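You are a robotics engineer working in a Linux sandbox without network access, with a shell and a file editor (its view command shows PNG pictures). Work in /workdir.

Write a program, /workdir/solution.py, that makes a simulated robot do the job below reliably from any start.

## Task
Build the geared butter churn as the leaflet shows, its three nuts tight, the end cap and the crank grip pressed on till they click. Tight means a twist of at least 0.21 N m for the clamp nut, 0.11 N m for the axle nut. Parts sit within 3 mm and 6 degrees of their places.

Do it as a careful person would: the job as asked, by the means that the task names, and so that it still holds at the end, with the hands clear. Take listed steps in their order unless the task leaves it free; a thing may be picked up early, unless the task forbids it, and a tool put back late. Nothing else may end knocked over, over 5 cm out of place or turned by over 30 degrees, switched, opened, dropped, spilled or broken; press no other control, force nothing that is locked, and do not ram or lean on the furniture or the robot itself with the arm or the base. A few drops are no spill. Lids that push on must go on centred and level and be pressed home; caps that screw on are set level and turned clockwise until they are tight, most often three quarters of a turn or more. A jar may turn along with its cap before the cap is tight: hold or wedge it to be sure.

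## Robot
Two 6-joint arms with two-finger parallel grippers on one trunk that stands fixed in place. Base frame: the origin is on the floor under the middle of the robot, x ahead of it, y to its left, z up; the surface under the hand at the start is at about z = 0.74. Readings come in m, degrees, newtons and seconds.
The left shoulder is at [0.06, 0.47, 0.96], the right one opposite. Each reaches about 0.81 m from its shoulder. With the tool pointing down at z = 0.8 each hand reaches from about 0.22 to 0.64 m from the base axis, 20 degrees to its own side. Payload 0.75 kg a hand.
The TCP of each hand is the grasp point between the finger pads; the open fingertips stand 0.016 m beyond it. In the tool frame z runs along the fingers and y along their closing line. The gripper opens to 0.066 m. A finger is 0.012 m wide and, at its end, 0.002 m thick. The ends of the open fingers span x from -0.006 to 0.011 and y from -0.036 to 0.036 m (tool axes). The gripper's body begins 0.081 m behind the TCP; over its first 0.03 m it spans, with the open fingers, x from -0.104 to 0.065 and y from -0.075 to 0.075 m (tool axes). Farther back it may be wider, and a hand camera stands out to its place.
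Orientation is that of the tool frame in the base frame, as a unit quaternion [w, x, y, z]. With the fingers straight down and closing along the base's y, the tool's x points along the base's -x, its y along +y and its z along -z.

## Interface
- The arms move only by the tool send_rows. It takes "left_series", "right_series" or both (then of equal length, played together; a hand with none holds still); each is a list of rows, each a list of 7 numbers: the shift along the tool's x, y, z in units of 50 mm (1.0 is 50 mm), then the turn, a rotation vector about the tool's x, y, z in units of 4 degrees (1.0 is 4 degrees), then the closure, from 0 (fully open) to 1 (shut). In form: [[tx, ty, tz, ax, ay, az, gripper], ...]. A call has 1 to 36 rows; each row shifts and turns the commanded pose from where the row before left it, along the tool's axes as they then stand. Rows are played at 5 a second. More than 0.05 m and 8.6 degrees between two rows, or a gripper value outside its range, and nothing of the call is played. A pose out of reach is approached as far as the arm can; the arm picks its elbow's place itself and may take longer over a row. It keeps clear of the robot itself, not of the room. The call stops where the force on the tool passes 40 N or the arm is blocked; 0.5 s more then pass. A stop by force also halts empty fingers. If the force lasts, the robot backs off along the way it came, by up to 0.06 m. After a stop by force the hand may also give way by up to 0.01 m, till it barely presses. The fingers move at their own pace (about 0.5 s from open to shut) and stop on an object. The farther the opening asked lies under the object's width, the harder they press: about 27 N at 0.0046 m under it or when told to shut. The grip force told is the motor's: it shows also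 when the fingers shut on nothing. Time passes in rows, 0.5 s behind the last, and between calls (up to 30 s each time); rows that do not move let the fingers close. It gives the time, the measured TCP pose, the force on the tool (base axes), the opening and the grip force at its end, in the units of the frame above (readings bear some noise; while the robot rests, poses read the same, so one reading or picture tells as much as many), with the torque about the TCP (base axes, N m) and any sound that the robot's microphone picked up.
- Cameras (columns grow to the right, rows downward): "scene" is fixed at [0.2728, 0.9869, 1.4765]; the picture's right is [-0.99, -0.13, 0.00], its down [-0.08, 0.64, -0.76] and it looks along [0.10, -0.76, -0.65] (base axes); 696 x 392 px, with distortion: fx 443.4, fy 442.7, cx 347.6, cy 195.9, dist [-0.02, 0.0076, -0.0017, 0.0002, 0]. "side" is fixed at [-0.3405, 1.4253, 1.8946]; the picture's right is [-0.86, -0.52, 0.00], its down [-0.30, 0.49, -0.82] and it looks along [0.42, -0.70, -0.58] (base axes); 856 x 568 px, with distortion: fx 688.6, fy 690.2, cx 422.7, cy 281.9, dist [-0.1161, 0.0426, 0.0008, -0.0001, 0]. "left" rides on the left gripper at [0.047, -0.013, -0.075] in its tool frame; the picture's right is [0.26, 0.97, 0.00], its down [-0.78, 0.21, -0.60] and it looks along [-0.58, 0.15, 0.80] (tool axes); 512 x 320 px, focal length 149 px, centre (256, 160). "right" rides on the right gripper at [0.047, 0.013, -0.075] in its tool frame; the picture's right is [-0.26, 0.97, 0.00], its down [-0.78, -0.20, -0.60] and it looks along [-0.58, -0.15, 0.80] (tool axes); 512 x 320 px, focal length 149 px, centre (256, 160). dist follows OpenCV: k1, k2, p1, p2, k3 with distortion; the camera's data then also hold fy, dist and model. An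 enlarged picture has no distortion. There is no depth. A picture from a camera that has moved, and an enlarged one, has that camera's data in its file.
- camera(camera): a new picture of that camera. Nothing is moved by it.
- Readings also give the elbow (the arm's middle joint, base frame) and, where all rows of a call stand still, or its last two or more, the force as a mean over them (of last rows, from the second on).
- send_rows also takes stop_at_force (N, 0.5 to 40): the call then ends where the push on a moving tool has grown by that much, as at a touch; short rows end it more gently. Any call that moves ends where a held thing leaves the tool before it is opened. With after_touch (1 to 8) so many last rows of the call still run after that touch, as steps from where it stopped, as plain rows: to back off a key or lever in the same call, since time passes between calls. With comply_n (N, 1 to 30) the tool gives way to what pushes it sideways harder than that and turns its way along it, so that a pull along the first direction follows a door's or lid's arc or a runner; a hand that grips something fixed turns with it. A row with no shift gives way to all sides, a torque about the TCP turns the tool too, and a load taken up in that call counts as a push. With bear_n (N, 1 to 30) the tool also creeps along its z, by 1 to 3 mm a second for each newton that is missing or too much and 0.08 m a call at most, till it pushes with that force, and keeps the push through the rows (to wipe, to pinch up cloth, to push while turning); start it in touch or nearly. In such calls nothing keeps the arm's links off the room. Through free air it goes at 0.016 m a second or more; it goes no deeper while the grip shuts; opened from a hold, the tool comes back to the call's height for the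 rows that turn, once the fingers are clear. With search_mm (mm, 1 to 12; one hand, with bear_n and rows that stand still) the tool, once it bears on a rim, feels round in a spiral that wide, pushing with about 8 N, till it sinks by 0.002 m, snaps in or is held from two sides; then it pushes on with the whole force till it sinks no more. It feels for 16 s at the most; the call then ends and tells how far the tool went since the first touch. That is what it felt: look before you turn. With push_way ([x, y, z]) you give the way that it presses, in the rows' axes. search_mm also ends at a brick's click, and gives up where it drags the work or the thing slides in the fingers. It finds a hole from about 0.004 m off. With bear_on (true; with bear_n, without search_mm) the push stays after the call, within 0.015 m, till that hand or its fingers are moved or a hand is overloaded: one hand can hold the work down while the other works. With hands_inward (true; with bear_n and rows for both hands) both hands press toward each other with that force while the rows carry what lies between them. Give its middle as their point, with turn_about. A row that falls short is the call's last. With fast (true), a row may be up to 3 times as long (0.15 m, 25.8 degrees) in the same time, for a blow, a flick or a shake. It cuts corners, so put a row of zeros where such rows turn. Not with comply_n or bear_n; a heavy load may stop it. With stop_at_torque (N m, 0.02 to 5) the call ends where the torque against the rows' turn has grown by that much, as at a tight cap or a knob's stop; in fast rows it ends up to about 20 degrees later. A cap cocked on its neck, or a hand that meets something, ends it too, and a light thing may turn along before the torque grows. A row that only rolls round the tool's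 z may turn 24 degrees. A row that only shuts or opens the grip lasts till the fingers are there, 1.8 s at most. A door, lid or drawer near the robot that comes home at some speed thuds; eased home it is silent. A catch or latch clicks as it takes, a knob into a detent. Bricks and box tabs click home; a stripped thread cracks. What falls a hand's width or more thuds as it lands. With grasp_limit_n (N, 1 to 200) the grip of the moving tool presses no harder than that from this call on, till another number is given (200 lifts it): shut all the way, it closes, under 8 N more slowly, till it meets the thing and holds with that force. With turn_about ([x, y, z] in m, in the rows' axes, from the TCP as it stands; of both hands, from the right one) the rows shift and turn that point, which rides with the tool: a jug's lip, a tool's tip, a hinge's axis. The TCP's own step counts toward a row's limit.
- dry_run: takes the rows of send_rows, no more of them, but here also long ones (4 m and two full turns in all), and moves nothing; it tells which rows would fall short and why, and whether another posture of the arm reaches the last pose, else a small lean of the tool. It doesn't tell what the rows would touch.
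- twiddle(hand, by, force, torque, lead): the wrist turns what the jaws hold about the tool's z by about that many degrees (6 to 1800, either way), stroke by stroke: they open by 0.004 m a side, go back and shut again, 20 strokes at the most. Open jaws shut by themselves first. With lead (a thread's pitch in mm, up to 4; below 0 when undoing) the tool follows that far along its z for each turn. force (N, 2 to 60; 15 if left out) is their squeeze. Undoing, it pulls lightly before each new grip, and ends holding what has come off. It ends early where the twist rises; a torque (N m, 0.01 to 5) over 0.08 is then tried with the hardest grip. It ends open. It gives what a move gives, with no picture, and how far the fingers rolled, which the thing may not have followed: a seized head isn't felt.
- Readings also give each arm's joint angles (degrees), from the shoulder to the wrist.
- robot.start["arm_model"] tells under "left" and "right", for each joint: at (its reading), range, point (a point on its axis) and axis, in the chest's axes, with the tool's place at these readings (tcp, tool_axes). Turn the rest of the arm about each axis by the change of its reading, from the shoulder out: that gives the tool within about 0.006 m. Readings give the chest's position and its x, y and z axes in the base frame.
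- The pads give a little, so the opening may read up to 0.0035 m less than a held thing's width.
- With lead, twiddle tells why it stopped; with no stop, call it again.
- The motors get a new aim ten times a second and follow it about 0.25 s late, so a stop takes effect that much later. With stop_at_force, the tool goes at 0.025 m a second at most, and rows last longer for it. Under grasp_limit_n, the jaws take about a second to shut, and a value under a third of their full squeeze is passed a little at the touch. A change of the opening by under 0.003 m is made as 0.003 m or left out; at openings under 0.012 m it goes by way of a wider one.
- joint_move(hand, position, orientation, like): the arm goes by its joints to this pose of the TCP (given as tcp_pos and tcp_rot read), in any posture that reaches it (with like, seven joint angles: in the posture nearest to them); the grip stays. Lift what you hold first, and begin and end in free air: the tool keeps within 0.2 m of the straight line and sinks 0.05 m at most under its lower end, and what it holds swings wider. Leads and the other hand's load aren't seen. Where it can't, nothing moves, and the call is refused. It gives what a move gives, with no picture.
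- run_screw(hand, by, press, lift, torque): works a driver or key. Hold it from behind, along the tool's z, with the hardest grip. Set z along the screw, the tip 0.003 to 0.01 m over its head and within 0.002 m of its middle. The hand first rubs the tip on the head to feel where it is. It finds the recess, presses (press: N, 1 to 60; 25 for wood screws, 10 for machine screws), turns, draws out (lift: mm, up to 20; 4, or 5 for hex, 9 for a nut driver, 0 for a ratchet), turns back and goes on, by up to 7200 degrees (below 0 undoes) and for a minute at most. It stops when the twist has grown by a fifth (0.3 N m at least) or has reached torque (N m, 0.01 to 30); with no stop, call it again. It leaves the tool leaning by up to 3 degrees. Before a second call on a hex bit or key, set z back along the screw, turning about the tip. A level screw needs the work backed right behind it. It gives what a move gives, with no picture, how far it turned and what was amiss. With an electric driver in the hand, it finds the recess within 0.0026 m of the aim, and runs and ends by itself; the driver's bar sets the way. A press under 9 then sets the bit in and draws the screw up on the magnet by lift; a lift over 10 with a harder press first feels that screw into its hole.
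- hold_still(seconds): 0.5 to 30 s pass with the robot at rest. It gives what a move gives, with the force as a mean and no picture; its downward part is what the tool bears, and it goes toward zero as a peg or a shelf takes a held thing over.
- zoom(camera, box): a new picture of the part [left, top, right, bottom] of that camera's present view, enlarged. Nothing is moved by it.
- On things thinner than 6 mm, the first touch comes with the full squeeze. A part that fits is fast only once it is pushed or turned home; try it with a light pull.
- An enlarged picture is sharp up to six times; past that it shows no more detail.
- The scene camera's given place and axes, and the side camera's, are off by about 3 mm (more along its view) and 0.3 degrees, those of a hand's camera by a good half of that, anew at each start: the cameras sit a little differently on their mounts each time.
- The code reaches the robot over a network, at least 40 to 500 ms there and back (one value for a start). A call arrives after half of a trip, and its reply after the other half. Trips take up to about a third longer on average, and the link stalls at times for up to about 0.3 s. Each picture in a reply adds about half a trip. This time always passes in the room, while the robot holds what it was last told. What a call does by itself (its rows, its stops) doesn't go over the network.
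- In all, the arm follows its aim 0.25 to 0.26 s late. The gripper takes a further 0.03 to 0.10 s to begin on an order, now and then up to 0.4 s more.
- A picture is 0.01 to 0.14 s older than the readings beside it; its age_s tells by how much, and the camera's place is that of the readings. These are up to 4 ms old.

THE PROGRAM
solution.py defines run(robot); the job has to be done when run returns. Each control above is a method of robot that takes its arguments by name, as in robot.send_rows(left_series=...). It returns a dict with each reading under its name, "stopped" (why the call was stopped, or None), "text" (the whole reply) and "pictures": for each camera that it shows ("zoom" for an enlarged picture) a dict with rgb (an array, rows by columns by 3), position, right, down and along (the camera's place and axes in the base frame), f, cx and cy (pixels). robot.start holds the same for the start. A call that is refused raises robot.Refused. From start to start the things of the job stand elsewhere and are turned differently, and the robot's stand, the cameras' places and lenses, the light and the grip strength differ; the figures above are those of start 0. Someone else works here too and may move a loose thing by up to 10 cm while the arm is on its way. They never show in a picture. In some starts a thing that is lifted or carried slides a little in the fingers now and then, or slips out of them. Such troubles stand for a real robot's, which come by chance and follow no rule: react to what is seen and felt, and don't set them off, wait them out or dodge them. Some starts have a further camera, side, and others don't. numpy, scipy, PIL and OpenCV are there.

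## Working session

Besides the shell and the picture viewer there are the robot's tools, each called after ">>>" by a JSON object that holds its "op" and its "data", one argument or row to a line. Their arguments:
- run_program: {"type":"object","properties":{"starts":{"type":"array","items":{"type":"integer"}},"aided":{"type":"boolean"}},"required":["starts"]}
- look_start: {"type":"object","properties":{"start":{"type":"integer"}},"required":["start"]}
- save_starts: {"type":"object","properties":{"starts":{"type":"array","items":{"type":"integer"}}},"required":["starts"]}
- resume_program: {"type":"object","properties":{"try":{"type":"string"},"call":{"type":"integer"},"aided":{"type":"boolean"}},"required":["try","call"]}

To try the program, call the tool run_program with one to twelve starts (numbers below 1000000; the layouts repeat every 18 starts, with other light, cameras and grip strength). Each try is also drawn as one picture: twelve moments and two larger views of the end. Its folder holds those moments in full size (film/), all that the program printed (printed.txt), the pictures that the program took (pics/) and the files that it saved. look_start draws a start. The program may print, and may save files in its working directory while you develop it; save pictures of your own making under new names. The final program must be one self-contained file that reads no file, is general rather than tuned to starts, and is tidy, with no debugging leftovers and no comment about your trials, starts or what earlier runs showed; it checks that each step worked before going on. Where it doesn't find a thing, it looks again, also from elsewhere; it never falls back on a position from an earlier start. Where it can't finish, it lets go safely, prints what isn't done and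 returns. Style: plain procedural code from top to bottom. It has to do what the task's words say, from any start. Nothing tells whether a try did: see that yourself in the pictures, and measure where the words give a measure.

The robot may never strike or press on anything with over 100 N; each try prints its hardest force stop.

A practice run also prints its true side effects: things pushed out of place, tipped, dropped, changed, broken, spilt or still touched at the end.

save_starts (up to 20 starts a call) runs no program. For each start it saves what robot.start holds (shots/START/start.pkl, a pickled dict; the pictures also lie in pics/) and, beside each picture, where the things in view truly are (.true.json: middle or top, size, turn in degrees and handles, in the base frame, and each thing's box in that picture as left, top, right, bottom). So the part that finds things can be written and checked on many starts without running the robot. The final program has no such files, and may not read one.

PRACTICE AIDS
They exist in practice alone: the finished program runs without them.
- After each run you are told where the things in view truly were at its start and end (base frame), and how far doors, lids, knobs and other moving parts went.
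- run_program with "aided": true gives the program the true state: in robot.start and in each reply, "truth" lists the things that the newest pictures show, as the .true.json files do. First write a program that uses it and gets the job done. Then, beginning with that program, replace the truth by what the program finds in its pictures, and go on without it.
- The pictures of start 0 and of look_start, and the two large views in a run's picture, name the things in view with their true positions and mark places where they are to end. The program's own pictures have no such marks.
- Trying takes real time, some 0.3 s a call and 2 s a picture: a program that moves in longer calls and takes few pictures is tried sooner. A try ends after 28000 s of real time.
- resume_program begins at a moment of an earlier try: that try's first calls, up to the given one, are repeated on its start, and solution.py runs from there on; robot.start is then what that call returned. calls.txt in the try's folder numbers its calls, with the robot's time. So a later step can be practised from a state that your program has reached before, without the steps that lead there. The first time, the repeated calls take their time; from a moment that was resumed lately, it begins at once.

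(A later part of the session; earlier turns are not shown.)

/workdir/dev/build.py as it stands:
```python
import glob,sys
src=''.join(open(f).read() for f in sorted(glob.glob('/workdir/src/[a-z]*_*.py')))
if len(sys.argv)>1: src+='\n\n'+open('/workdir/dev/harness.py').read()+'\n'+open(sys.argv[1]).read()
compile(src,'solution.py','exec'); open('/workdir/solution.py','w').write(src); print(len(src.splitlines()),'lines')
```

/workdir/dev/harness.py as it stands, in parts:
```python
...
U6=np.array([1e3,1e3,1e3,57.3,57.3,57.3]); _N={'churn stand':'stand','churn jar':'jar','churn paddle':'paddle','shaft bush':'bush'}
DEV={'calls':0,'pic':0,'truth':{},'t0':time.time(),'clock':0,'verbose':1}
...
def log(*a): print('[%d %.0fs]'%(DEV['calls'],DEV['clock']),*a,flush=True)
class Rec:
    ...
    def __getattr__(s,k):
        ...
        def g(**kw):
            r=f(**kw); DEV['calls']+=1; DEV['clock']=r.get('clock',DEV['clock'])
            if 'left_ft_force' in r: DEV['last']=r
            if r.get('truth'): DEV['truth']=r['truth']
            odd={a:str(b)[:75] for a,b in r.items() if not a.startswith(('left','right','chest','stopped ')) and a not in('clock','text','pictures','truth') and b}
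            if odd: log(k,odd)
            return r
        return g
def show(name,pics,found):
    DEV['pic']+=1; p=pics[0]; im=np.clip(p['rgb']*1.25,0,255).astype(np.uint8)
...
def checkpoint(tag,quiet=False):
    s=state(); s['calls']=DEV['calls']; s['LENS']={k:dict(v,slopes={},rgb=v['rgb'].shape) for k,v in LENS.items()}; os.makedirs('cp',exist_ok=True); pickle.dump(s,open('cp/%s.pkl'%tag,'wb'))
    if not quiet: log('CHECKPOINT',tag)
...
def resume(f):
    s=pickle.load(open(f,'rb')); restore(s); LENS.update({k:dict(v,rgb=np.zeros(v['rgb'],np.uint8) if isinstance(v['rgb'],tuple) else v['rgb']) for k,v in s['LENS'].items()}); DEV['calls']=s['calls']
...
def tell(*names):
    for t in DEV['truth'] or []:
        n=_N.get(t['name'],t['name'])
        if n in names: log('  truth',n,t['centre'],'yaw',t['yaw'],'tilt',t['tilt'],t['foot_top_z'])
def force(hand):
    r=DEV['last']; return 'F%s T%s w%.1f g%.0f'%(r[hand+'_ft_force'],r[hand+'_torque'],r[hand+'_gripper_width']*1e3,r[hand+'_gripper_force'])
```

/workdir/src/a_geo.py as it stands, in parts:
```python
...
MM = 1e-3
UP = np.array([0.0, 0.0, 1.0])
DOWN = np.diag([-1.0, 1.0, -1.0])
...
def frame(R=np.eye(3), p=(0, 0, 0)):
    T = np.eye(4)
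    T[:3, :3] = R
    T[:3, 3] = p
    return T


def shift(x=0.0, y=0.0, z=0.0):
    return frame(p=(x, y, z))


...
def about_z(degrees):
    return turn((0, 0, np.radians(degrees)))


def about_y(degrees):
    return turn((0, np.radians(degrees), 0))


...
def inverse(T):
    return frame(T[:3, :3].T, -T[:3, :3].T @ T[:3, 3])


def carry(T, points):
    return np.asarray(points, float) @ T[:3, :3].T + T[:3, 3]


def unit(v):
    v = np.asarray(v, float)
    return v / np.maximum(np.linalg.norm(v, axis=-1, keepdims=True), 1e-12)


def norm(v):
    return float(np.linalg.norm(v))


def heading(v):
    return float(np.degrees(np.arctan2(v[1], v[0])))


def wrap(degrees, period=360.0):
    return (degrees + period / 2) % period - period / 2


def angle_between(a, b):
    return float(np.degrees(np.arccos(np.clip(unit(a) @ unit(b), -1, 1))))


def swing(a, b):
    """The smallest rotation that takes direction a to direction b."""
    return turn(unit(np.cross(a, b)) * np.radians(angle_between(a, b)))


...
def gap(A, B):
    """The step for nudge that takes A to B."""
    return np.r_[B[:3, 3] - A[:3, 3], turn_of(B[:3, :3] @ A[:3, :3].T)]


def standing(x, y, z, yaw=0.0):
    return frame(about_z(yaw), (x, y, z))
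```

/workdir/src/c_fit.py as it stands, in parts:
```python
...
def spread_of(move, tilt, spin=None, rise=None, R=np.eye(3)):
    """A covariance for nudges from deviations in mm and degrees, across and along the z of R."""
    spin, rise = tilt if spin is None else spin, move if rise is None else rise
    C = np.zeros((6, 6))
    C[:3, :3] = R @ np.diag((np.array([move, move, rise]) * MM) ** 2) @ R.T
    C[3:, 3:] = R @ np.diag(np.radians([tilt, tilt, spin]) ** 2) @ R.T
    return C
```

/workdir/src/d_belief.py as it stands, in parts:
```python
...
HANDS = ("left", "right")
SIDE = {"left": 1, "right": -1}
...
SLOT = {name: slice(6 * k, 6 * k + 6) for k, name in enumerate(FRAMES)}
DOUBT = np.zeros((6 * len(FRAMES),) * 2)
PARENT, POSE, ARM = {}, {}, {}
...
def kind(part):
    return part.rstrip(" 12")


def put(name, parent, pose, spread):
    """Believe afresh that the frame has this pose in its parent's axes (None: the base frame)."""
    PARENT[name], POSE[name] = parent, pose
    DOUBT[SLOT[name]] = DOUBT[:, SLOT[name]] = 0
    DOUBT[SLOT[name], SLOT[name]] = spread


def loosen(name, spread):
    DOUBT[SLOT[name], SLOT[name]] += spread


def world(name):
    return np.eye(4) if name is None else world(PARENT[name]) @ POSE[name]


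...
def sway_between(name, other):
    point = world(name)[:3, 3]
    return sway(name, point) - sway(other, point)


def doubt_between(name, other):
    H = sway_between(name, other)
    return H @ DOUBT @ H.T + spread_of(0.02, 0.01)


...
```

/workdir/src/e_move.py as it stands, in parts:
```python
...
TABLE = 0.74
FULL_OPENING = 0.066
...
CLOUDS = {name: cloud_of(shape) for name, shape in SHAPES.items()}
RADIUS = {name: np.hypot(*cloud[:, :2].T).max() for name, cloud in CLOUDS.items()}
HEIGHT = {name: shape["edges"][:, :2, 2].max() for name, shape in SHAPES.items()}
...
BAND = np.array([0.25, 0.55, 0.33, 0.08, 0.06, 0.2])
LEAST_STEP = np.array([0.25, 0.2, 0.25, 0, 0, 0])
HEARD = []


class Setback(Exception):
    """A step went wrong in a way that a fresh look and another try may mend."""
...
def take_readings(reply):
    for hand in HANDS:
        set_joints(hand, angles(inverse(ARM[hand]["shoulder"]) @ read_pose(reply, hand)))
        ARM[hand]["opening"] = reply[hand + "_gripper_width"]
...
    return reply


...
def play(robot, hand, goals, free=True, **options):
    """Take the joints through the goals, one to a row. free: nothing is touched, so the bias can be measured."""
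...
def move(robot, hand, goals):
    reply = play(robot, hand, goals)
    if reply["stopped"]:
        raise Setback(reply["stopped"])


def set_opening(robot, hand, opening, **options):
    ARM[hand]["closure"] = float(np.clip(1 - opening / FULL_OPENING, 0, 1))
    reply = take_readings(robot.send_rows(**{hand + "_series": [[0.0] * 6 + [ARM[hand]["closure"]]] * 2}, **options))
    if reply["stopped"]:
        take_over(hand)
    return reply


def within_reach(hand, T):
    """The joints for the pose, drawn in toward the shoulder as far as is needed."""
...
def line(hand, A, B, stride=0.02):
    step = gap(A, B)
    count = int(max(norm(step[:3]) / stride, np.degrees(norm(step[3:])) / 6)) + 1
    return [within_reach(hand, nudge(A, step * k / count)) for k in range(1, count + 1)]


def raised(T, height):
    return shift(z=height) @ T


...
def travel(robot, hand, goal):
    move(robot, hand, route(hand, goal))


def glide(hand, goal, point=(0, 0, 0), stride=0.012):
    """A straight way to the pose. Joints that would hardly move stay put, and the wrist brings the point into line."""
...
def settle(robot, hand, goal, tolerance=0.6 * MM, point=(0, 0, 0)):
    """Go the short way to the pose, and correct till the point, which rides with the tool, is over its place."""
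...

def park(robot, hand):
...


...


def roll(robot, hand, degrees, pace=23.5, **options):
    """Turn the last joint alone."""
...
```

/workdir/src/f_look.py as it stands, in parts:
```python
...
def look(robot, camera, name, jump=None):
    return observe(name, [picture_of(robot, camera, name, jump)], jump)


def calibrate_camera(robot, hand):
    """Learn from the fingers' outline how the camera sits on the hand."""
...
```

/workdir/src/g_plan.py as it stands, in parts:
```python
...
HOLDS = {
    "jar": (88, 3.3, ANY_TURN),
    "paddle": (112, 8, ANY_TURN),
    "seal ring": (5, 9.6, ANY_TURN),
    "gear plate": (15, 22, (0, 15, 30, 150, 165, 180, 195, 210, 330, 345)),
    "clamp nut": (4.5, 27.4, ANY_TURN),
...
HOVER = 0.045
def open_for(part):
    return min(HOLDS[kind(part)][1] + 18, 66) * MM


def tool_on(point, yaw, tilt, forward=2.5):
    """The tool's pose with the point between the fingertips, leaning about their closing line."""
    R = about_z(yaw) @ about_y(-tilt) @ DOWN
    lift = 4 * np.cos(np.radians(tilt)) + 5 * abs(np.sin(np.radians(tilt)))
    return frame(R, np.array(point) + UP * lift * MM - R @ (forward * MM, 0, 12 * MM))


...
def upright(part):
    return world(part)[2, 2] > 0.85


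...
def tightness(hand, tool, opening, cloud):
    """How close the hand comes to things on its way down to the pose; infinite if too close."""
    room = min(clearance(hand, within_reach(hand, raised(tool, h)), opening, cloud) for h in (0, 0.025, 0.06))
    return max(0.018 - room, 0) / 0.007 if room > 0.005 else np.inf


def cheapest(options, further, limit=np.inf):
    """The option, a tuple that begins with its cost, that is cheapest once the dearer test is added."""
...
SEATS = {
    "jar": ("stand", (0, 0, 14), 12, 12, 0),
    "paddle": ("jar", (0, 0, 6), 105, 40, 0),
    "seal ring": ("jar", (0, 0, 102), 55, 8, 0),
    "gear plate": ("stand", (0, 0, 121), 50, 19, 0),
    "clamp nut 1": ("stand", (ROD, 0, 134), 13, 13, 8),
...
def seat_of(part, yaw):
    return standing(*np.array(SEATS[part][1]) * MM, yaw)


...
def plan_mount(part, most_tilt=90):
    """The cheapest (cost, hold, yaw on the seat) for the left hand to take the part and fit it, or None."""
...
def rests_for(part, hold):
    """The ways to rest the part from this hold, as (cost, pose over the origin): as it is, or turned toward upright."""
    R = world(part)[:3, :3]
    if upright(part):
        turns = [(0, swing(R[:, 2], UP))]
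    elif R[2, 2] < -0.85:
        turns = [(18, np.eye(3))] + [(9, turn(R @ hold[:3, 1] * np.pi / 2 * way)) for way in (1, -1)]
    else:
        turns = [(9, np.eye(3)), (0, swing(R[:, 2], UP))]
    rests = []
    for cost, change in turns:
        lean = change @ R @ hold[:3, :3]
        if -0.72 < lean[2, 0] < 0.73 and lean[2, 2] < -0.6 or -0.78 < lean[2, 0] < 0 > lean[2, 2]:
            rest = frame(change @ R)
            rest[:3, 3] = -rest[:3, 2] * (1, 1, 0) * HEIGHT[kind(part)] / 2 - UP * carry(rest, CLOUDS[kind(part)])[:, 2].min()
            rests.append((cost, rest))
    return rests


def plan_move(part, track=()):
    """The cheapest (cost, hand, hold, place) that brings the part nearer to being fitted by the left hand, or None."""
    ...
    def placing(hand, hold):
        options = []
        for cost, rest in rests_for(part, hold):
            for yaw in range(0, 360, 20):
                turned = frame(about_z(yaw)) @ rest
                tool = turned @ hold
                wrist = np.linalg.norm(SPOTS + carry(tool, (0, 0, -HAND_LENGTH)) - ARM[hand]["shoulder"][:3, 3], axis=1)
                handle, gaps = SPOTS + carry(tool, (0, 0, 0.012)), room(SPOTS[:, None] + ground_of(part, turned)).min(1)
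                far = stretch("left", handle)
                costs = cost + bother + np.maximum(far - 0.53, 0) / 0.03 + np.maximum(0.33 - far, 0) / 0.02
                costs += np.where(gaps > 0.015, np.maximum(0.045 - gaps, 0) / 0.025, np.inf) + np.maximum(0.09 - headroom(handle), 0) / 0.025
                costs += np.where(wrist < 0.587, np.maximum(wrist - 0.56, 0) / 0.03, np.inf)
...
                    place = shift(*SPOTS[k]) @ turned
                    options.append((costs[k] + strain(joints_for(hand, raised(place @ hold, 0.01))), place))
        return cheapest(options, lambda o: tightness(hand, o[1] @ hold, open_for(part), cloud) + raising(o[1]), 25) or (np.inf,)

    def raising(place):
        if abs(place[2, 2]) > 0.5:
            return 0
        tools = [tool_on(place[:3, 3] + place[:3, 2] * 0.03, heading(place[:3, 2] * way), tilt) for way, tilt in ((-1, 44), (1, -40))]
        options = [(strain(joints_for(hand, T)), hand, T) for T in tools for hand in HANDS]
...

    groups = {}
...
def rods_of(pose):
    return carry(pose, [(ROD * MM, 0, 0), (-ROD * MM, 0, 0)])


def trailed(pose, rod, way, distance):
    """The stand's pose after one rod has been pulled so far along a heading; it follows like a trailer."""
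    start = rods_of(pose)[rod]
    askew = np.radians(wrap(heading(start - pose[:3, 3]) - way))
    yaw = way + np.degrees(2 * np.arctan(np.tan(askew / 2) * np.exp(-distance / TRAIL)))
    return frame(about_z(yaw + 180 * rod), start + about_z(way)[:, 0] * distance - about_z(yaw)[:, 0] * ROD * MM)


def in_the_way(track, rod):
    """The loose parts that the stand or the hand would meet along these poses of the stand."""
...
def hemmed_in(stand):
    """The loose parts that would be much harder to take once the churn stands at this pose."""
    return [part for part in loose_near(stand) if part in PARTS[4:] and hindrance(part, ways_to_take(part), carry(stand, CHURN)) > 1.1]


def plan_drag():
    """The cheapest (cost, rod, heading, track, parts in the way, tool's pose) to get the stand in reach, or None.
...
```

```bash
cd /workdir; python3 - <<'EOF'
s=open('src/g_plan.py').read()
s=s.replace("for k in np.argsort(costs)[:12]:","for k in np.argsort(costs)[:12 if cost == 0 else 3]:")
s=s.replace('''        return (cheapest(options, lambda o: tightness(o[1], o[2], open_for(part), cloud)) or (np.inf,))[0]
''','''        return max((cheapest(options, lambda o: tightness(o[1], o[2], open_for(part), cloud)) or (np.inf,))[0] - 1.2, 0)
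''')
s=s.replace("turns = [(16, np.eye(3))] + [(8, turn","turns = [(18, np.eye(3))] + [(9, turn").replace("turns = [(8, np.eye(3)), (0, swing","turns = [(9, np.eye(3)), (0, swing")
open('src/g_plan.py','w').write(s)
s=open('src/e_move.py').read()
s=s.replace('''def park(robot, hand):
    travel(robot, hand, frame(about_z(25 * SIDE[hand]) @ DOWN, (0.33, 0.63 * SIDE[hand], 1.03)))
''','''def park(robot, hand):
    rest = frame(about_z(25 * SIDE[hand]) @ DOWN, (0.33, 0.63 * SIDE[hand], 1.03))
    if norm(gap(world(hand), rest)[:3]) > 0.06:
        travel(robot, hand, rest)


def make_way(robot, hand):
    park(robot, HANDS[hand == "left"])
''')
s=s.replace('''        ARM[hand]["opening"] = reply[hand + "_gripper_width"]
''','''        ARM[hand]["opening"] = reply[hand + "_gripper_width"]
    HEARD.append(reply["text"])
''').replace("LEAST_STEP = np.array([0.25, 0.2, 0.25, 0, 0, 0])\n","LEAST_STEP = np.array([0.25, 0.2, 0.25, 0, 0, 0])\nHEARD = []\n")
open('src/e_move.py','w').write(s)
EOF
cat > src/h_handle.py <<'EOF'


# ---------------------------------------------------------------- taking and setting down

ON_TABLE = spread_of(3, 0.05, 3, 0.1)
NUDGED = spread_of(6, 0.05, 8, 0.1)
GRIPPED = np.diag(np.r_[np.array([0.7, 1.0, 0.7]) * MM, np.radians([1.5, 1.5, 3])] ** 2)
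SLID = np.diag(np.r_[np.array([3, 1, 4]) * MM, np.radians([4, 7, 4])] ** 2)


def hand_over(name, parent, spread):
    """The thing stays where it is, but rides with another parent from now on."""
    H = np.kron(np.eye(2), world(parent)[:3, :3].T) @ sway_between(name, parent)
    pose, rows = inverse(world(parent)) @ world(name), H @ DOUBT
    put(name, parent, pose, 0)
    DOUBT[SLOT[name]] = rows
    DOUBT[:, SLOT[name]] = rows.T
    DOUBT[SLOT[name], SLOT[name]] = rows @ H.T + spread


def see_held(robot, hand, part):
    if not look(robot, hand, part, SLID) and not look(robot, hand, part, 4 * SLID):
        raise Setback(f"the {part} isn't in the fingers as it should be")


def lift(robot, hand, height):
    move(robot, hand, line(hand, world(hand), raised(world(hand), height), 0.01))


def take(robot, hand, part, hold):
    """Pick the part up with the tool at this pose in its axes."""
    make_way(robot, hand)
    set_opening(robot, hand, FULL_OPENING if RADIUS[kind(part)] < 0.04 else 0.045, grasp_limit_n=200)
    travel(robot, hand, raised(world(part) @ hold, HOVER))
    if not look(robot, hand, part, NUDGED):
        raise Setback(f"the {part} isn't where it was")
    settle(robot, hand, raised(world(part) @ hold, 0.024), 2.5 * MM)
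    look(robot, hand, part)
    set_opening(robot, hand, open_for(part))
    settle(robot, hand, raised(world(part) @ hold, 0.008), 1.0 * MM)
    settle(robot, hand, world(part) @ hold, 0.8 * MM)
    set_opening(robot, hand, 0)
    hand_over(part, hand, GRIPPED)
    lift(robot, hand, 0.02)
    see_held(robot, hand, part)


def tool_for(part, pose):
    return pose @ inverse(POSE[part])


def release(robot, hand, height=0.03):
    set_opening(robot, hand, ARM[hand]["opening"] + 0.012)
    play(robot, hand, line(hand, world(hand), raised(world(hand), height), 0.008), False)


def on_table(part, pose):
    """The pose with the part's lowest point on the table."""
    return raised(pose, TABLE - carry(pose, CLOUDS[kind(part)])[:, 2].min())


def set_down(robot, hand, part, place):
    """Rest the held part on the table at this pose."""
    travel(robot, hand, tool_for(part, raised(place, 0.02)))
    see_held(robot, hand, part)
    settle(robot, hand, tool_for(part, raised(place, 0.006)), 3 * MM)
    for depth in np.arange(0.002, 0.03, 0.003):
        goal = tool_for(part, raised(place, -depth))
        play(robot, hand, line(hand, world(hand), goal, 0.004)[-1:], False)
        if world(hand)[2, 3] - goal[2, 3] > 0.0035:
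            break
    there = world(part)
    play(robot, hand, [ARM[hand]["joints"]], False)
    release(robot, hand, 0.03 + max(HEIGHT[kind(part)] - HOLDS[kind(part)][0] * MM - 0.015, 0))
    there = frame(swing(there[:3, 2], place[:3, 2]) @ there[:3, :3], there[:3, 3])
    put(part, None, on_table(part, there), ON_TABLE if upright(part) else spread_of(4, 3, 5, 1))
    if not look(robot, hand, part, NUDGED):
        raise Setback(f"the {part} isn't where it was set down")


def relocate(robot, part, track=()):
    """Move the part to a better place on the table, off the stand's track. Says whether there is a way to."""
    plan = plan_move(part, track)
    if plan:
        _, hand, hold, place = plan
        take(robot, hand, part, hold)
        set_down(robot, hand, part, place)
    return bool(plan)


# ---------------------------------------------------------------- bringing the stand within reach

def drag(robot, rod, way, track, tool):
    """Grip a rod and pull the stand along its track. The command leads the hand by what the load needs."""
    hand, hold = "left", inverse(track[0]) @ tool
    make_way(robot, hand)
    set_opening(robot, hand, 0.045, grasp_limit_n=200)
    travel(robot, hand, raised(world("stand") @ hold, 0.11))
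    for height in (0.07, 0.025, 0):
        if not look(robot, hand, "stand", NUDGED) and height > 0.05:
            raise Setback("the stand isn't where it was")
        settle(robot, hand, raised(world("stand") @ hold, height), 2 * MM)
    set_opening(robot, hand, 0)
    if ARM[hand]["opening"] < 0.004:
        release(robot, hand, 0.11)
        raise Setback("the fingers missed the stand's rod")
    start, first, lead = world(hand), world("stand"), np.zeros(6)
    along, distance = about_z(way)[:, 0], norm(rods_of(track[-1])[rod] - rods_of(track[0])[rod])
    for _ in range(int(distance / 0.006) + 12):
        done = (world(hand) - start)[:3, 3] @ along
        if done > distance - 0.004 or ARM[hand]["opening"] < 0.004:
            break
        goal = within_reach(hand, shift(*along * min(done + 0.014, distance)) @ start)
        if play(robot, hand, [goal + lead], False)["stopped"]:
            break
        lead = np.clip(lead + 0.5 * (goal - ARM[hand]["joints"]), -12, 12)
    play(robot, hand, [ARM[hand]["joints"]], False)
    moved = (world(hand) - start)[:3, 3]
    put("stand", None, trailed(first, rod, heading(moved), norm(moved[:2])), spread_of(6, 0.05, 6, 0.1))
    set_opening(robot, hand, 0.045)
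    play(robot, hand, line(hand, world(hand), raised(world(hand), 0.12), 0.012), False)
    if not look(robot, hand, "stand", spread_of(15, 0.05, 12, 0.1)):
        raise Setback("the stand isn't where it was pulled to")


def bring_stand(robot):
    """Clear the stand's way and pull it to where the left hand reaches both rods from straight above."""
    for _ in range(4):
        plan = plan_drag()
        if plan is None:
            raise Setback("the stand can't be brought within reach")
        _, rod, way, track, blockers, tool = plan
        for part in blockers + [part for part in hemmed_in(track[-1]) if part not in blockers]:
            relocate(robot, part, track)
        if tool is None:
            return
        if not in_the_way(track, rod):
            drag(robot, rod, way, track, tool)
    raise Setback("the stand hasn't come within reach")
EOF
cat > src/i_mount.py <<'EOF'


# ---------------------------------------------------------------- fitting parts together

SEATED = spread_of(0.7, 0.4, 2, 0.5)
TRIES = ((0, 0, 0), (0, 0, 1), (1, 0, -1), (-1, 0, 2), (0, 1, -2), (0, -1, 3), (1.4, 1.4, -3), (-1.4, -1.4, 4), (1.4, -1.4, -4), (-1.4, 1.4, 5))
LANDMARKS = {"paddle": ("stand",), "seal ring": ("stand",), "gear plate": ("paddle",), "clamp nut": ("gear plate",),
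             "bush": ("paddle",), "small gear": ("bush", "gear plate"), "end cap": ("small gear", "gear plate"),
             "large gear": ("small gear",), "axle nut": ("large gear",), "crank grip": ("gear plate",)}


def over_seat(part, seat, height):
    """The tool's pose that holds the part so many mm over its seat."""
    return tool_for(part, world(SEATS[part][0]) @ seat @ shift(z=height * MM))


def height_over(part):
    """How many mm the part is over its seat."""
    return (inverse(world(SEATS[part][0])) @ world(part))[2, 3] / MM - SEATS[part][1][2]


def look_over(robot, part):
    """See the held part and what it is to go on."""
    see_held(robot, "left", part)
    return [look(robot, "left", name) for name in LANDMARKS.get(kind(part), ()) + (SEATS[part][0],)]


def meshing(yaw):
    """The large gear's yaw on the plate, near the given one, that puts its teeth into the small gear's gaps."""
    small = heading((inverse(world("gear plate")) @ world("small gear"))[:3, 0])
    return yaw + wrap(-90 + 180 / 28 - (small - 90) * 12 / 28 - yaw, 360 / 28)


def lower(robot, part, seat, heights):
    """Push the held part down through these heights. Says whether it followed."""
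    for height in heights:
        stopped = play(robot, "left", glide("left", over_seat(part, seat, height), POSE[part][:3, 3]), False)["stopped"]
        if stopped or height_over(part) - height > 4.5:
            return False
    return True


def insert(robot, part, yaw):
    """Bring the held part over its seat and lower it there. Where it catches, lift it, look and try a little aside."""
    _, _, clear, entry, rest = SEATS[part]
    seat, point = seat_of(part, yaw), POSE[part][:3, 3]
    travel(robot, "left", over_seat(part, seat, clear + 25))
    if not any(look_over(robot, part)):
        raise Setback(f"the place for the {part} isn't seen")
    settle(robot, "left", over_seat(part, seat, clear + 12), 1.5 * MM, point)
    height = entry
    for x, y, twist in TRIES:
        look_over(robot, part)
        if part == "large gear":
            seat = seat_of(part, meshing(yaw) + 1.4 * twist)
        if part == "small gear":
            seat = seat_of(part, yaw + 9 * twist)
        seat = shift(x * MM, y * MM) @ seat if height > entry - 6 else seat
        settle(robot, "left", over_seat(part, seat, height + 4), 0.6 * MM, POSE[part][:3, 3])
        lower(robot, part, seat, np.r_[np.arange(height - 2, rest - 1, -5), rest - 2, rest - 4.5])
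        height = height_over(part)
        if height < rest + 2:
            return
        seat = seat_of(part, yaw)
        play(robot, "left", glide("left", raised(world("left"), 0.005)), False)
    raise Setback(f"the {part} doesn't go on")


def leave_seated(part, height=0.0):
    parent = SEATS[part][0]
    put(part, parent, raised(seat_of(part, heading((inverse(world(parent)) @ world(part))[:3, 0])), height * MM), SEATED)


def check_seated(robot, part):
    if not look(robot, "left", part, spread_of(1.5, 3, 5, 3)):
        raise Setback(f"the {part} isn't seen on its seat")
    off = POSE[part][:3, 3] / MM - SEATS[part][1]
    if norm(off) > 2.8 or angle_between(POSE[part][:3, 2], UP) > 4:
        raise Setback(f"the {part} sits {norm(off):.1f} mm off its seat")


# ---------------------------------------------------------------- screwing and pressing

# For each kind of nut: its thread's pitch (mm) and the twist at which it is tight (N m).
THREADS = {"clamp nut": (1.25, 0.21), "axle nut": (0.8, 0.11)}
STROKE = 150


def grip_nut(robot, part, start, squeeze):
    """Open, roll the wrist to its start, centre on the nut and grip it again."""
    hand = "left"
    set_opening(robot, hand, (HOLDS[kind(part)][1] + 9) * MM)
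    roll(robot, hand, start - ARM[hand]["joints"][5])
    loosen(part, spread_of(0.05, 0.1, 1, 0.5))
    if not look(robot, hand, part, spread_of(1.5, 3, 1, 2)):
        raise Setback(f"the {part} isn't on its thread")
    nut = world(PARENT[part]) @ standing(*POSE[part][:3, 3])
    settle(robot, hand, nut @ tool_on((0, 0, 4 * MM), heading(-(inverse(nut) @ world(hand))[:3, 0]), 0, 1.0), 0.8 * MM)
    set_opening(robot, hand, 0, grasp_limit_n=squeeze)


def run_down(robot, part, height):
    """Turn the gripped nut with a light grip till it is so many mm over its seat, or meets the seat."""
    hand, pitch = "left", THREADS[kind(part)][0]
    for _ in range(16):
        before = ARM[hand]["joints"][5]
        stopped = roll(robot, hand, STROKE - before, stop_at_torque=0.09)["stopped"]
        POSE[part] = raised(POSE[part], (before - ARM[hand]["joints"][5]) / 360 * pitch * MM)
        if height_over(part) < height + 0.5 or stopped and height_over(part) < 2:
            return
        grip_nut(robot, part, -STROKE, 10)
    raise Setback(f"the {part} doesn't run down its thread")


def twist_reading(robot, degrees):
    reply = roll(robot, "left", degrees)
    return float(np.array(reply["left_torque"]) @ -world("left")[:3, 2])


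def tighten(robot, part):
    """Turn the nut in small steps till the twist, less what the idle wrist reads, is well over what is asked."""
    needed = THREADS[kind(part)][1]
    set_opening(robot, "left", (HOLDS[kind(part)][1] + 9) * MM)
    roll(robot, "left", -40 - ARM["left"]["joints"][5])
    idle = np.mean([twist_reading(robot, 4) for _ in range(7)][1:])
    for _ in range(8):
        grip_nut(robot, part, -40, 200)
        twists, step = [0, 0], 3
        while ARM["left"]["joints"][5] < 40 + 100 * (max(twists) < 0.6 * needed):
            twists.append(twist_reading(robot, step) - idle)
            step = 3 if max(twists[-3:]) > 0.07 else 7
            if np.mean(twists[-2:]) > 1.25 * needed + 0.03:
                play(robot, "left", [ARM["left"]["joints"]], False)
                return
    raise Setback(f"the {part} doesn't get tight")


def clicked(since):
    return any("click" in text for text in HEARD[since:])


def push_till_click(robot, goal, since):
    """Press toward the goal and ever further past it."""
    for depth in np.arange(0.002, 0.022, 0.002):
        if clicked(since) or play(robot, "left", line("left", world("left"), raised(goal, -depth))[-1:], False)["stopped"]:
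            break
    play(robot, "left", [ARM["left"]["joints"]], False)
EOF
cat > dev/xbase.py <<'EOF'
def spy(name,after=None):
    f=globals()[name]
    def g(*a,**k):
        r=f(*a,**k); after(r,*a); return r
    globals()[name]=g
def tl(T): return angle_between(T[:3,2],-UP)*(1 if T[2,0]<0.01 else -1)
spy('lower',lambda r,robot,part,seat,hs: log('lower',part,'from %.1f'%hs[0],r,(gap(world(SEATS[part][0])@seat,world(part))*U6).round(1),'sd',(np.sqrt(np.diag(doubt_between(part,SEATS[part][0])))*U6).round(1),force('left')))
spy('take',lambda r,robot,hand,part,hold: log('took',hand,part,'tilt %.0f'%tl(world(hand)),'in hand',(gap(inverse(hold),POSE[part])*U6).round(1),force(hand)))
spy('set_down',lambda r,robot,hand,part,place: (log('set down',part,(gap(place,world(part))*U6).round(1),world(part)[:3,3]*1e3),tell(kind(part))))
spy('drag',lambda r,robot,rod,way,track,tool: (log('dragged',way,(gap(track[-1],world('stand'))*U6).round(1),world('stand')[:3,3]*1e3),tell('stand')))
spy('check_seated',lambda r,robot,part: (log('seated',part,POSE[part][:3,3]*1e3-SEATS[part][1],'%.1f deg'%angle_between(POSE[part][:3,2],UP)),tell(kind(part))))
spy('run_down',lambda r,robot,part,h: log('run down',part,'%.1f'%height_over(part)))
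spy('twist_reading',lambda r,robot,d: print('%.2f'%r,end=' '))
def meet(robot,hand,names):
    make_way(robot,hand)
    c=world(names[0])[:3,3]; S=ARM[hand]['shoulder'][:3,3]; az=heading(c-S); p=S+unit((c-S)*(1,1,0))*min(norm((c-S)[:2])-0.04,0.50); p[2]=1.03
    travel(robot,hand,frame(about_z(az)@about_y(-15)@DOWN,p)); calibrate_camera(robot,hand)
    for n in names: look(robot,hand,n)
def fetch(robot,part):
    for k in range(4):
        p=plan_mount(part,(38 if part=='jar' else 20) if k<2 else 90)
        if p and (p[0]<4 or k>=2) or not relocate(robot,part): break
    p=p or plan_mount(part); take(robot,'left',part,p[1]); return p[2]
def fit_part(robot,part):
    insert(robot,part,fetch(robot,part)); play(robot,'left',[ARM['left']['joints']],False); leave_seated(part); release(robot,'left'); check_seated(robot,part); checkpoint(part.replace(' ',''))
EOF
cat > dev/x9.py <<'EOF'
def run(robot):
    robot=Rec(robot); resume('/workdir/runs/026_start0/cp/nut2.pkl'); DEV['keep']=1; DEV['verbose']=0; hand='left'
    tighten(robot,'clamp nut 2'); release(robot,hand); tell('clamp nut','gear plate')
    part='clamp nut 1'; nut=world(part); travel(robot,hand,raised(tool_on(nut[:3,3]+0.004*UP,heading(nut[:3,3]-ARM[hand]['shoulder'][:3,3]),0),0.02))
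    grip_nut(robot,part,-STROKE,10); run_down(robot,part,-3); tighten(robot,part); release(robot,hand); check_seated(robot,part); tell('gear plate')
    put('gear plate','stand',seat_of('gear plate',0),SEATED); checkpoint('nuts')
    DEV['verbose']=1
    for part in ('bush','small gear'): fit_part(robot,part)
    part='end cap'; insert(robot,part,fetch(robot,part)); checkpoint('capon'); print(HEARD[-1])
EOF
cat dev/xbase.py dev/x9.py > /tmp/x.py; python3 dev/build.py /tmp/x.py
```

```text
1656 lines
```

>>> {"op": "resume_program", "data": {
  "try": "026_start0",
  "call": 337,
  "aided": true
}}

```text
start 0: the program ran to its end; ended at 651 s after 221 calls; force stops 0; side effects: churn end is still touched; picture: runs/028_start0/film.png
truly, at the start (base frame, m): churn stand middle [0.454, 0.229, 0.814], turned -85.0 degrees; churn jar middle [0.627, 0.451, 0.795], turned 114.0 degrees; churn paddle middle [0.422, 0.591, 0.816], turned 21.0 degrees; seal ring middle [0.636, 0.203, 0.746], turned -142.0 degrees; gear plate middle [0.538, 0.028, 0.771], turned -90.0 degrees; shaft bush middle [0.575, 0.347, 0.748], turned 125.0 degrees; small gear middle [0.295, 0.221, 0.749], turned -172.0 degrees; large gear middle [0.361, -0.253, 0.754], turned -15.0 degrees; clamp nut middle [0.311, 0.314, 0.748], turned -61.0 degrees; clamp nut middle [0.397, 0.002, 0.748], turned 97.0 degrees; axle nut middle [0.284, 0.071, 0.748], turned 123.0 degrees; end cap middle [0.387, 0.427, 0.747], turned -54.0 degrees; crank grip middle [0.432, -0.119, 0.751], turned -132.0 degrees; leaflet middle [0.732, -0.122, 0.873], turned -86.0 degrees
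truly, at the end (base frame, m): churn stand middle [0.454, 0.229, 0.814], turned -85.0 degrees; churn jar middle [0.455, 0.229, 0.809], turned 92.0 degrees; churn paddle middle [0.455, 0.229, 0.836], turned -31.0 degrees; seal ring middle [0.454, 0.229, 0.862], turned -144.0 degrees; gear plate middle [0.46, 0.23, 0.892], turned -85.0 degrees; shaft bush middle [0.454, 0.229, 0.876], turned 118.0 degrees; small gear middle [0.455, 0.229, 0.893], turned -121.0 degrees; large gear middle [0.361, -0.253, 0.754], turned -15.0 degrees; clamp nut middle [0.461, 0.157, 0.882], turned 126.0 degrees; clamp nut middle [0.447, 0.301, 0.882], turned 37.0 degrees; axle nut middle [0.284, 0.071, 0.748], turned 123.0 degrees; end cap middle [0.455, 0.229, 0.912], turned -82.0 degrees; crank grip middle [0.432, -0.119, 0.751], turned -132.0 degrees
.1 -0.1  0.   0.   0. ] s1
[517 610s]  o35 left paddle m0.00 n0 z3.8 d [0. 0. 0. 0. 0. 0.] s250
[524 618s] lower small gear from 16.5 False [ 0.2 -0.2  1.  -0.4  0.3 -0.1] sd [0.8 0.8 1.  0.4 0.4 0.4] F[0.9, -0.6, 12.2] T[0.26, 0.25, -0.04] w17.0 g26
[528 622s]  o36 left small gear m0.77 n2118 z5.1 d [-0.5  0.1  0.7 -0.   0.6  0.1] s2
[528 622s] seated small gear [-0.17 -0.05  0.14] 0.3 deg
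[528 622s]   truth small gear [0.455, 0.229, 0.893] yaw -121.0 tilt 0 [0.884, 0.903]
[528 622s] CHECKPOINT smallgear
[531 628s]  o37 left end cap m0.89 n342 z5.4 d [-0.2 -0.   0.9  0.   0.  -0.1] s1
[533 629s]  o38 left end cap m0.87 n433 z6.0 d [-0.2  0.1 -0.3  0.  -0.1 -0. ] s1
[542 638s]  o39 left end cap m0.86 n396 z5.3 d [-0.5 -1.5  0.2  0.1 -1.1  0.2] s2
[542 638s] took left end cap tilt -1 in hand [ 0.1 -0.  -0.8 -0.3 -1.7 -0.4] F[1.0, 0.9, -5.0] T[-0.04, -0.1, -0.02] w15.0 g28
[544 642s]  o40 left end cap m0.82 n396 z5.3 d [-0.1  0.1  0.1  0.1 -0.1 -0.1] s1
[545 642s]  o41 left small gear m0.79 n1919 z6.0 d [-0.5  0.5  0.1  0.   0.2 -0. ] s1
[546 642s]  o42 left gear plate m0.51 n808 z2.4 d [-0.2  0.1 -0.8 -0.   0.1  0.1] s2
[547 642s]  o43 left paddle m0.39 n126 z4.4 d [-0.   0.  -0.1 -0.1 -0.1 -0. ] s0
[550 645s]  o44 left end cap m0.85 n396 z5.3 d [ 0.  -0.   0.1 -0.1 -0.1 -0.1] s0
[551 645s]  o45 left small gear m0.80 n1806 z6.0 d [ 0.1 -0.1  0.   0.1 -0.1 -0. ] s1
[552 645s]  o46 left gear plate m0.56 n818 z2.2 d [ 0. -0.  0. -0. -0. -0.] s0
[553 645s]  o47 left paddle m0.00 n0 z4.2 d [0. 0. 0. 0. 0. 0.] s250
[558 651s] lower end cap from 5.0 False [ 0.1 -0.3  1.8 -0.5 -0.1  0. ] sd [0.5 0.5 0.6 0.3 0.5 1.5] F[0.5, 0.3, 13.0] T[0.22, 0.18, -0.06] w15.0 g27
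[558 651s] CHECKPOINT capon
clock: 651.2
left_tcp_pos: [0.4566, 0.2262, 0.9252]
left_tcp_rot: [-0.01, 0.331, 0.943, -0.024]
left_ft_force: [0.5, 0.3, 13.0]
left_torque: [0.22, 0.18, -0.06]
left_gripper_width: 0.015
left_gripper_force: 27.3
left_joint angles: [30.3, 24.6, 0.0, 81.5, 3.1, 74.5, -9.3]
left_elbow: [0.215, 0.3798, 1.2082]
right_tcp_pos: [0.3265, -0.6283, 1.0254]
right_tcp_rot: [-0.002, 0.217, 0.976, 0.014]
right_ft_force: [-0.6, -0.5, -1.0]
right_torque: [0.0, -0.04, 0.03]
right_gripper_width: 0.0659
right_gripper_force: 0.0
right_joint angles: [-31.6, -8.3, 0.0, 106.1, 1.4, 83.1, -6.7]
right_elbow: [0.0731, -0.478, 1.2652]
left joints allow a turn about the tool's z of: [160.0, -180.0]
chest position: [-0.0001, 0.0, 0.96]
chest axes: [[1.0, 0.0, 0.0003], [0.0, 1.0, 0.0], [-0.0003, 0.0, 1.0]]
```

```bash
cd /workdir; d=$(ls -d runs/* | tail -1); echo $d; head -c -2400 $d/printed.txt | cut -c1-260
```

```text
runs/028_start0
0.08 0.14 0.10 0.04 0.03 0.13 0.12 0.03 0.29 0.31 0.37 0.43 [363 455s]   truth gear plate [0.461, 0.231, 0.893] yaw -84.0 tilt 1 [0.86, 0.926]
[363 455s]   truth clamp nut [0.461, 0.158, 0.884] yaw 175.0 tilt 0 [0.876, 0.892]
[363 455s]   truth clamp nut [0.447, 0.301, 0.882] yaw 37.0 tilt 0 [0.874, 0.89]
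[381 487s] send_rows {'stopped': 'stopped in row 6 (left hand): the torque grew by the amount asked; the comm'}
[381 487s] run down clamp nut 1 1.1
0.07 0.10 0.07 0.06 0.10 0.09 0.16 0.20 0.26 0.27 0.26 0.26 0.29 0.32 0.24 0.29 0.29 0.30 0.28 0.29 0.30 0.31 0.32 0.30 0.37 0.32 0.39 0.36 0.35 0.36 0.36 0.33 0.39 0.35 0.09 0.35 0.33 0.37 0.36 0.38 0.41 [441 538s] seated clamp nut 1 [-0.48  0.01  0.88] 0.3 d
[441 538s]   truth clamp nut [0.461, 0.157, 0.882] yaw 126.0 tilt 0 [0.874, 0.891]
[441 538s]   truth clamp nut [0.447, 0.301, 0.882] yaw 37.0 tilt 0 [0.874, 0.89]
[441 538s]   truth gear plate [0.46, 0.23, 0.892] yaw -85.0 tilt 0 [0.861, 0.924]
[441 538s] CHECKPOINT nuts
[444 545s]  o7 left bush m0.67 n1391 z5.2 d [-0.9  0.6  0.4  0.   0.   0.6] s1
[446 546s]  o8 left bush m0.68 n1806 z6.0 d [-0.2  0.1  0.1 -0.  -0.  -0.1] s1
[452 552s]  o9 left bush m0.71 n1578 z4.6 d [ 0.4  0.  -0.1  0.4 -0.6  0.2] s1
[452 552s] took left bush tilt 0 in hand [ 0.4  0.1 -0.4 -0.6 -0.4  0.1] F[5.9, -0.1, -4.6] T[0.0, -0.08, 0.0] w22.7 g27
[454 557s]  o10 left bush m0.72 n1604 z4.7 d [-0.1  0.   0.1  0.1  0.2  0.1] s1
[455 557s]  o11 left paddle m0.45 n257 z4.3 d [-0.5  0.6 -0.  -0.1  0.  -0. ] s1
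[456 557s]  o12 left gear plate m0.45 n1008 z2.3 d [-0.4 -0.1  0.5 -0.1  0.  -0.3] s0
[458 558s]  o13 left bush m0.68 n1597 z4.7 d [-0.1  0.   0.1  0.   0.1 -0.1] s1
[459 558s]  o14 left paddle m0.43 n142 z4.1 d [-0.3  0.1 -0.1 -0.  -0.  -0. ] s1
[460 558s]  o15 left gear plate m0.49 n1062 z2.2 d [-0.2  0.  -0.6 -0.1  0.1 -0. ] s4
[472 571s] lower bush from 41.0 False [ 0.6  0.1  0.4  0.1 -0.3 -0.1] sd [0.6 0.6 0.6 0.3 0.3 0.9] F[-1.3, 0.6, 11.9] T[0.18, 0.22, 0.06] w22.7 g27
[476 575s]  o16 left bush m0.71 n1518 z6.0 d [ 0.3  0.3  1.8 -0.  -0.4 -0.2] s5
[476 575s] seated bush [-0.12  0.14  0.63] 0.2 deg
[476 575s]   truth bush [0.454, 0.229, 0.877] yaw 118.0 tilt 0 [0.869, 0.885]
[476 575s] CHECKPOINT bush
[479 581s]  o17 left small gear m0.64 n1588 z4.3 d [ 3.9  1.7 -1.6  0.2  0.1  0.4] s5
[481 583s]  o18 left small gear m0.58 n2540 z6.0 d [ 0.1  0.  -0.1  0.1  0.1  0. ] s1
[487 589s]  o19 left small gear m0.46 n1562 z4.1 d [-0.1  0.2  0.5  0.  -0.   0.4] s0
[487 589s] took left small gear tilt 0 in hand [ 0.2  0.2 -0.5 -0.4 -0.4 -0.9] F[-1.2, 0.4, -4.4] T[-0.08, -0.06, 0.04] w17.0 g27
[489 594s]  o20 left small gear m0.69 n1578 z4.1 d [-0.1  0.   0.1 -0.1 -0.1 -0.2] s2
[490 594s]  o21 left bush m0.74 n827 z6.0 d [-0.7  0.7  1.4 -0.1 -0.1 -0.1] s2
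[491 594s]  o22 left gear plate m0.43 n881 z2.4 d [-0.5  0.1 -1.3 -0.   0.2 -0. ] s8
[492 594s]  o23 left paddle m0.00 n0 z4.5 d [0. 0. 0. 0. 0. 0.] s250
[494 596s]  o24 left small gear m0.69 n1584 z4.1 d [-0.  -0.   0.  -0.  -0.  -0.1] s1
[495 596s]  o25 left bush m0.79 n809 z6.0 d [-0.1  0.2  0.4 -0.1 -0.1  0. ] s1
[496 596s]  o26 left gear plate m0.47 n890 z2.2 d [ 0.   0.1 -0.4  0.   0.   0.1] s2
[497 596s]  o27 left paddle m0.00 n0 z4.3 d [0. 0. 0. 0. 0. 0.] s250
[503 603s] lower small gear from 25.0 False [ 0.6 -0.7 19.7 -0.4 -0.   0.1] sd [0.6 0.5 0.8 0.3 0.3 0.4] F[-1.0, 0.7, 7.7] T[0.17, 0.07, -0.05] w17.0 g27
[505 604s]  o28 left small gear m0.69 n1594 z4.1 d [-0.  -0.   0.  -0.   0.  -0.1] s1
[506 604s]  o29 left bush m0.78 n721 z6.0 d [-0.1  0.   0.  -0.1 -0.   0.1] s0
[507 604s]  o30 left gear plate m0.46 n911 z2.0 d [ 0.1  0.1 -0.5  0.   0.   0. ] s2
[508 604s]  o31 left paddle m0.00 n0 z3.9 d [0. 0. 0. 0. 0. 0.] s250
[512 608s] lower small gear from 17.7 False [ 0.4 -0.6 18.5 -0.3 -0.2 -0.1] sd [0.7 0.6 0.9 0.3 0.3 0.4] F[0.6, 0.6, 11.4] T[0.16, 0.26, 0.01] w17.0 g27
[514 610s]  o32 left small gear m0.66 n1590 z4.1 d [-0.1  0.1  0.  -0.   0.1 -0.1] s4
[514 610s]     wide m0.71 [-0.3  0.   0.2 -0.   0.7 -0.4]
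[515 610s]  o33 left bush m0.75 n625 z6.0 d [ 0.   0.2  0.1  0.  -0.  -0. ] s0
[516 610s]  o34 left gear plate m0.49 n1058 z2.0 d [ 0.   0.1 -0.1  0.   0.   0. ] s1
[517 610s]  o35 left paddle m0.00 n0 z3.8 d [0. 0. 0. 0. 0. 0.] s250
[524
```

```bash
cd /workdir; grep -ciE "click|crack|sound|thud|heard" runs/028_start0/calls.txt runs/028_start0/printed.txt; tail -3 runs/028_start0/calls.txt | cut -c1-300
python3 - <<'EOF'
s=open('dev/harness.py').read()
s=s.replace("            if odd: log(k,odd)\n","""            if odd: log(k,odd)
            extra=[l for l in r.get('text','').splitlines() if not l.startswith(('left','right','chest','clock','stopped','truth')) and k not in('zoom','camera')]
            if extra: log('TEXT',str(extra)[:200])
""")
open('dev/harness.py','w').write(s)
EOF
cat > dev/x9.py <<'EOF'
def run(robot):
    robot=Rec(robot); resume('/workdir/runs/028_start0/cp/capon.pkl'); DEV['keep']=1; DEV['verbose']=0; hand='left'
    part='end cap'; seat=seat_of(part,heading((inverse(world('paddle'))@world(part))[:3,0]))
    for h in np.arange(-4,-22,-2):
        r=play(robot,hand,glide(hand,over_seat(part,seat,h),POSE[part][:3,3]),False); log(h,'%.1f'%height_over(part),force(hand))
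        if r['stopped'] or clicked(0): break
    play(robot,hand,[ARM[hand]['joints']],False); leave_seated(part); release(robot,hand); check_seated(robot,part); checkpoint('cap')
    meet(robot,'right',['stand','large gear','crank grip'])
    DEV['verbose']=1
    fit_part(robot,'large gear'); DEV['verbose']=0
    part='axle nut'; insert(robot,part,fetch(robot,part)); checkpoint('axleon')
EOF
cat dev/xbase.py dev/x9.py > /tmp/x.py; python3 dev/build.py /tmp/x.py
```

```text
runs/028_start0/calls.txt:0
runs/028_start0/printed.txt:0
556 649.2 s send_rows
557 650.2 s send_rows
558 651.2 s send_rows
1660 lines
```

>>> {"op": "resume_program", "data": {
  "try": "028_start0",
  "call": 558,
  "aided": true
}}

```text
start 0: the program ran to its end; ended at 812 s after 149 calls; force stops 0; side effects: churn axle nut is still touched; picture: runs/029_start0/film.png
truly, at the start (base frame, m): churn stand middle [0.454, 0.229, 0.814], turned -85.0 degrees; churn jar middle [0.627, 0.451, 0.795], turned 114.0 degrees; churn paddle middle [0.422, 0.591, 0.816], turned 21.0 degrees; seal ring middle [0.636, 0.203, 0.746], turned -142.0 degrees; gear plate middle [0.538, 0.028, 0.771], turned -90.0 degrees; shaft bush middle [0.575, 0.347, 0.748], turned 125.0 degrees; small gear middle [0.295, 0.221, 0.749], turned -172.0 degrees; large gear middle [0.361, -0.253, 0.754], turned -15.0 degrees; clamp nut middle [0.311, 0.314, 0.748], turned -61.0 degrees; clamp nut middle [0.397, 0.002, 0.748], turned 97.0 degrees; axle nut middle [0.284, 0.071, 0.748], turned 123.0 degrees; end cap middle [0.387, 0.427, 0.747], turned -54.0 degrees; crank grip middle [0.432, -0.119, 0.751], turned -132.0 degrees; leaflet middle [0.732, -0.122, 0.873], turned -86.0 degrees
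truly, at the end (base frame, m): churn stand middle [0.454, 0.229, 0.814], turned -85.0 degrees; churn jar middle [0.455, 0.229, 0.809], turned 92.0 degrees; churn paddle middle [0.455, 0.229, 0.836], turned -31.0 degrees; seal ring middle [0.454, 0.229, 0.862], turned -144.0 degrees; gear plate middle [0.46, 0.23, 0.892], turned -85.0 degrees; shaft bush middle [0.454, 0.229, 0.876], turned 118.0 degrees; small gear middle [0.455, 0.229, 0.893], turned -121.0 degrees; large gear middle [0.504, 0.234, 0.898], turned -49.0 degrees; clamp nut middle [0.461, 0.157, 0.882], turned 126.0 degrees; clamp nut middle [0.447, 0.301, 0.882], turned 37.0 degrees; axle nut middle [0.504, 0.234, 0.927], turned 155.0 degrees; end cap middle [0.455, 0.229, 0.911], turned -82.0 degrees; crank grip middle [0.432, -0.119, 0.751], turned -132.0 degrees; leaflet middle [0.732, -0.122, 0.873], turned -86.0 degrees
large gear [0.345, 0.003, 0.754] yaw 26.0 tilt 0 [0.74, 0.768]
[608 719s]  o10 left large gear m0.69 n2099 z2.7 d [ 2.9  2.4 -1.3  0.1 -0.1 -0.3] s4
[611 722s]  o11 left large gear m0.71 n2995 z3.3 d [ 0.1  0.1  0.   0.1  0.1 -0.1] s0
[617 728s]  o12 left large gear m0.72 n2150 z2.5 d [ 0.1  0.   0.1 -0.2  0.1 -0. ] s0
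[617 728s] took left large gear tilt 1 in hand [ 0.   0.2 -0.5 -0.4 -0.1 -0.1] F[1.8, -4.0, -5.9] T[-0.03, -0.06, 0.02] w21.4 g27
[619 734s]  o13 left large gear m0.67 n2191 z2.5 d [-0.  -0.  -0.  -0.1  0.1  0. ] s1
[620 734s]  o14 left small gear m0.00 n0 z6.0 d [0. 0. 0. 0. 0. 0.] s250
[621 734s]  o15 left gear plate m0.53 n529 z2.5 d [-1.1 -0.2 -0.5 -0.  -0.  -0.1] s1
[624 737s]  o16 left large gear m0.67 n2201 z2.5 d [-0.  0. -0. -0.  0. -0.] s0
[625 737s]  o17 left small gear m0.00 n0 z6.0 d [0. 0. 0. 0. 0. 0.] s250
[626 737s]  o18 left gear plate m0.54 n490 z2.5 d [-0.2  0.2 -0.  -0.  -0.1 -0.1] s1
[635 746s] lower large gear from 38.0 False [ 0.5  0.1 18.3 -0.1 -0.   0. ] sd [0.7 0.7 0.8 0.3 0.3 0.2] F[3.6, -1.1, 1.0] T[0.07, 0.11, 0.04] w21.4 g27
[637 747s]  o19 left large gear m0.68 n2203 z2.5 d [-0.1  0.   0.1 -0.   0.1  0. ] s2
[638 747s]  o20 left small gear m0.00 n0 z6.0 d [0. 0. 0. 0. 0. 0.] s250
[639 747s]  o21 left gear plate m0.57 n594 z2.5 d [ 0.  -0.2  0.2  0.  -0.1 -0. ] s0
[646 755s] lower large gear from 16.3 True [ 0.8  0.3 -0.5 -0.5 -0.2  0.2] sd [0.5 0.5 0.6 0.3 0.3 0.2] F[-4.1, 0.8, 7.5] T[0.25, 0.15, 0.04] w21.4 g27
[650 759s]  o22 left large gear m0.72 n2315 z3.0 d [ 0.4  0.4 -0.1 -0.4  0.4 -0. ] s2
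[650 759s] seated large gear [-0.2   0.26  0.03] 0.4 deg
[650 759s]   truth large gear [0.504, 0.234, 0.898] yaw -49.0 tilt 0 [0.884, 0.912]
[650 759s] CHECKPOINT largegear
[664 777s] took left axle nut tilt -1 in hand [ 0.5  0.1 -0.3 -0.2  0.8 -0.3] F[0.1, -0.4, -4.7] T[-0.07, -0.1, 0.0] w23.0 g27
[676 789s] lower axle nut from 9.7 False [ 0.2  0.1  9.9  0.1 -0.6 -0. ] sd [0.4 0.4 0.4 0.3 0.3 1.4] F[3.5, -1.7, 2.6] T[0.1, 0.14, -0.06] w23.0 g26
[687 797s] lower axle nut from 7.9 False [ 0.2 -0.  10.7  0.1 -0.7 -0.1] sd [0.4 0.4 0.4 0.3 0.2 1.2] F[-5.4, 3.4, 6.2] T[-0.02, 0.0, -0.04] w23.0 g27
[697 805s] lower axle nut from 8.7 False [ 0.4  0.7 10.4  0.2 -0.4 -0. ] sd [0.4 0.4 0.4 0.2 0.2 1.1] F[5.0, -1.4, 6.7] T[0.12, 0.13, 0.07] w23.0 g27
[707 812s] lower axle nut from 8.4 False [ 0.1 -0.5  7.2  0.  -0.7  0. ] sd [0.4 0.4 0.4 0.2 0.2 1. ] F[-1.8, 1.1, 4.6] T[-0.02, 0.19, -0.02] w23.0 g27
[707 812s] CHECKPOINT axleon
```

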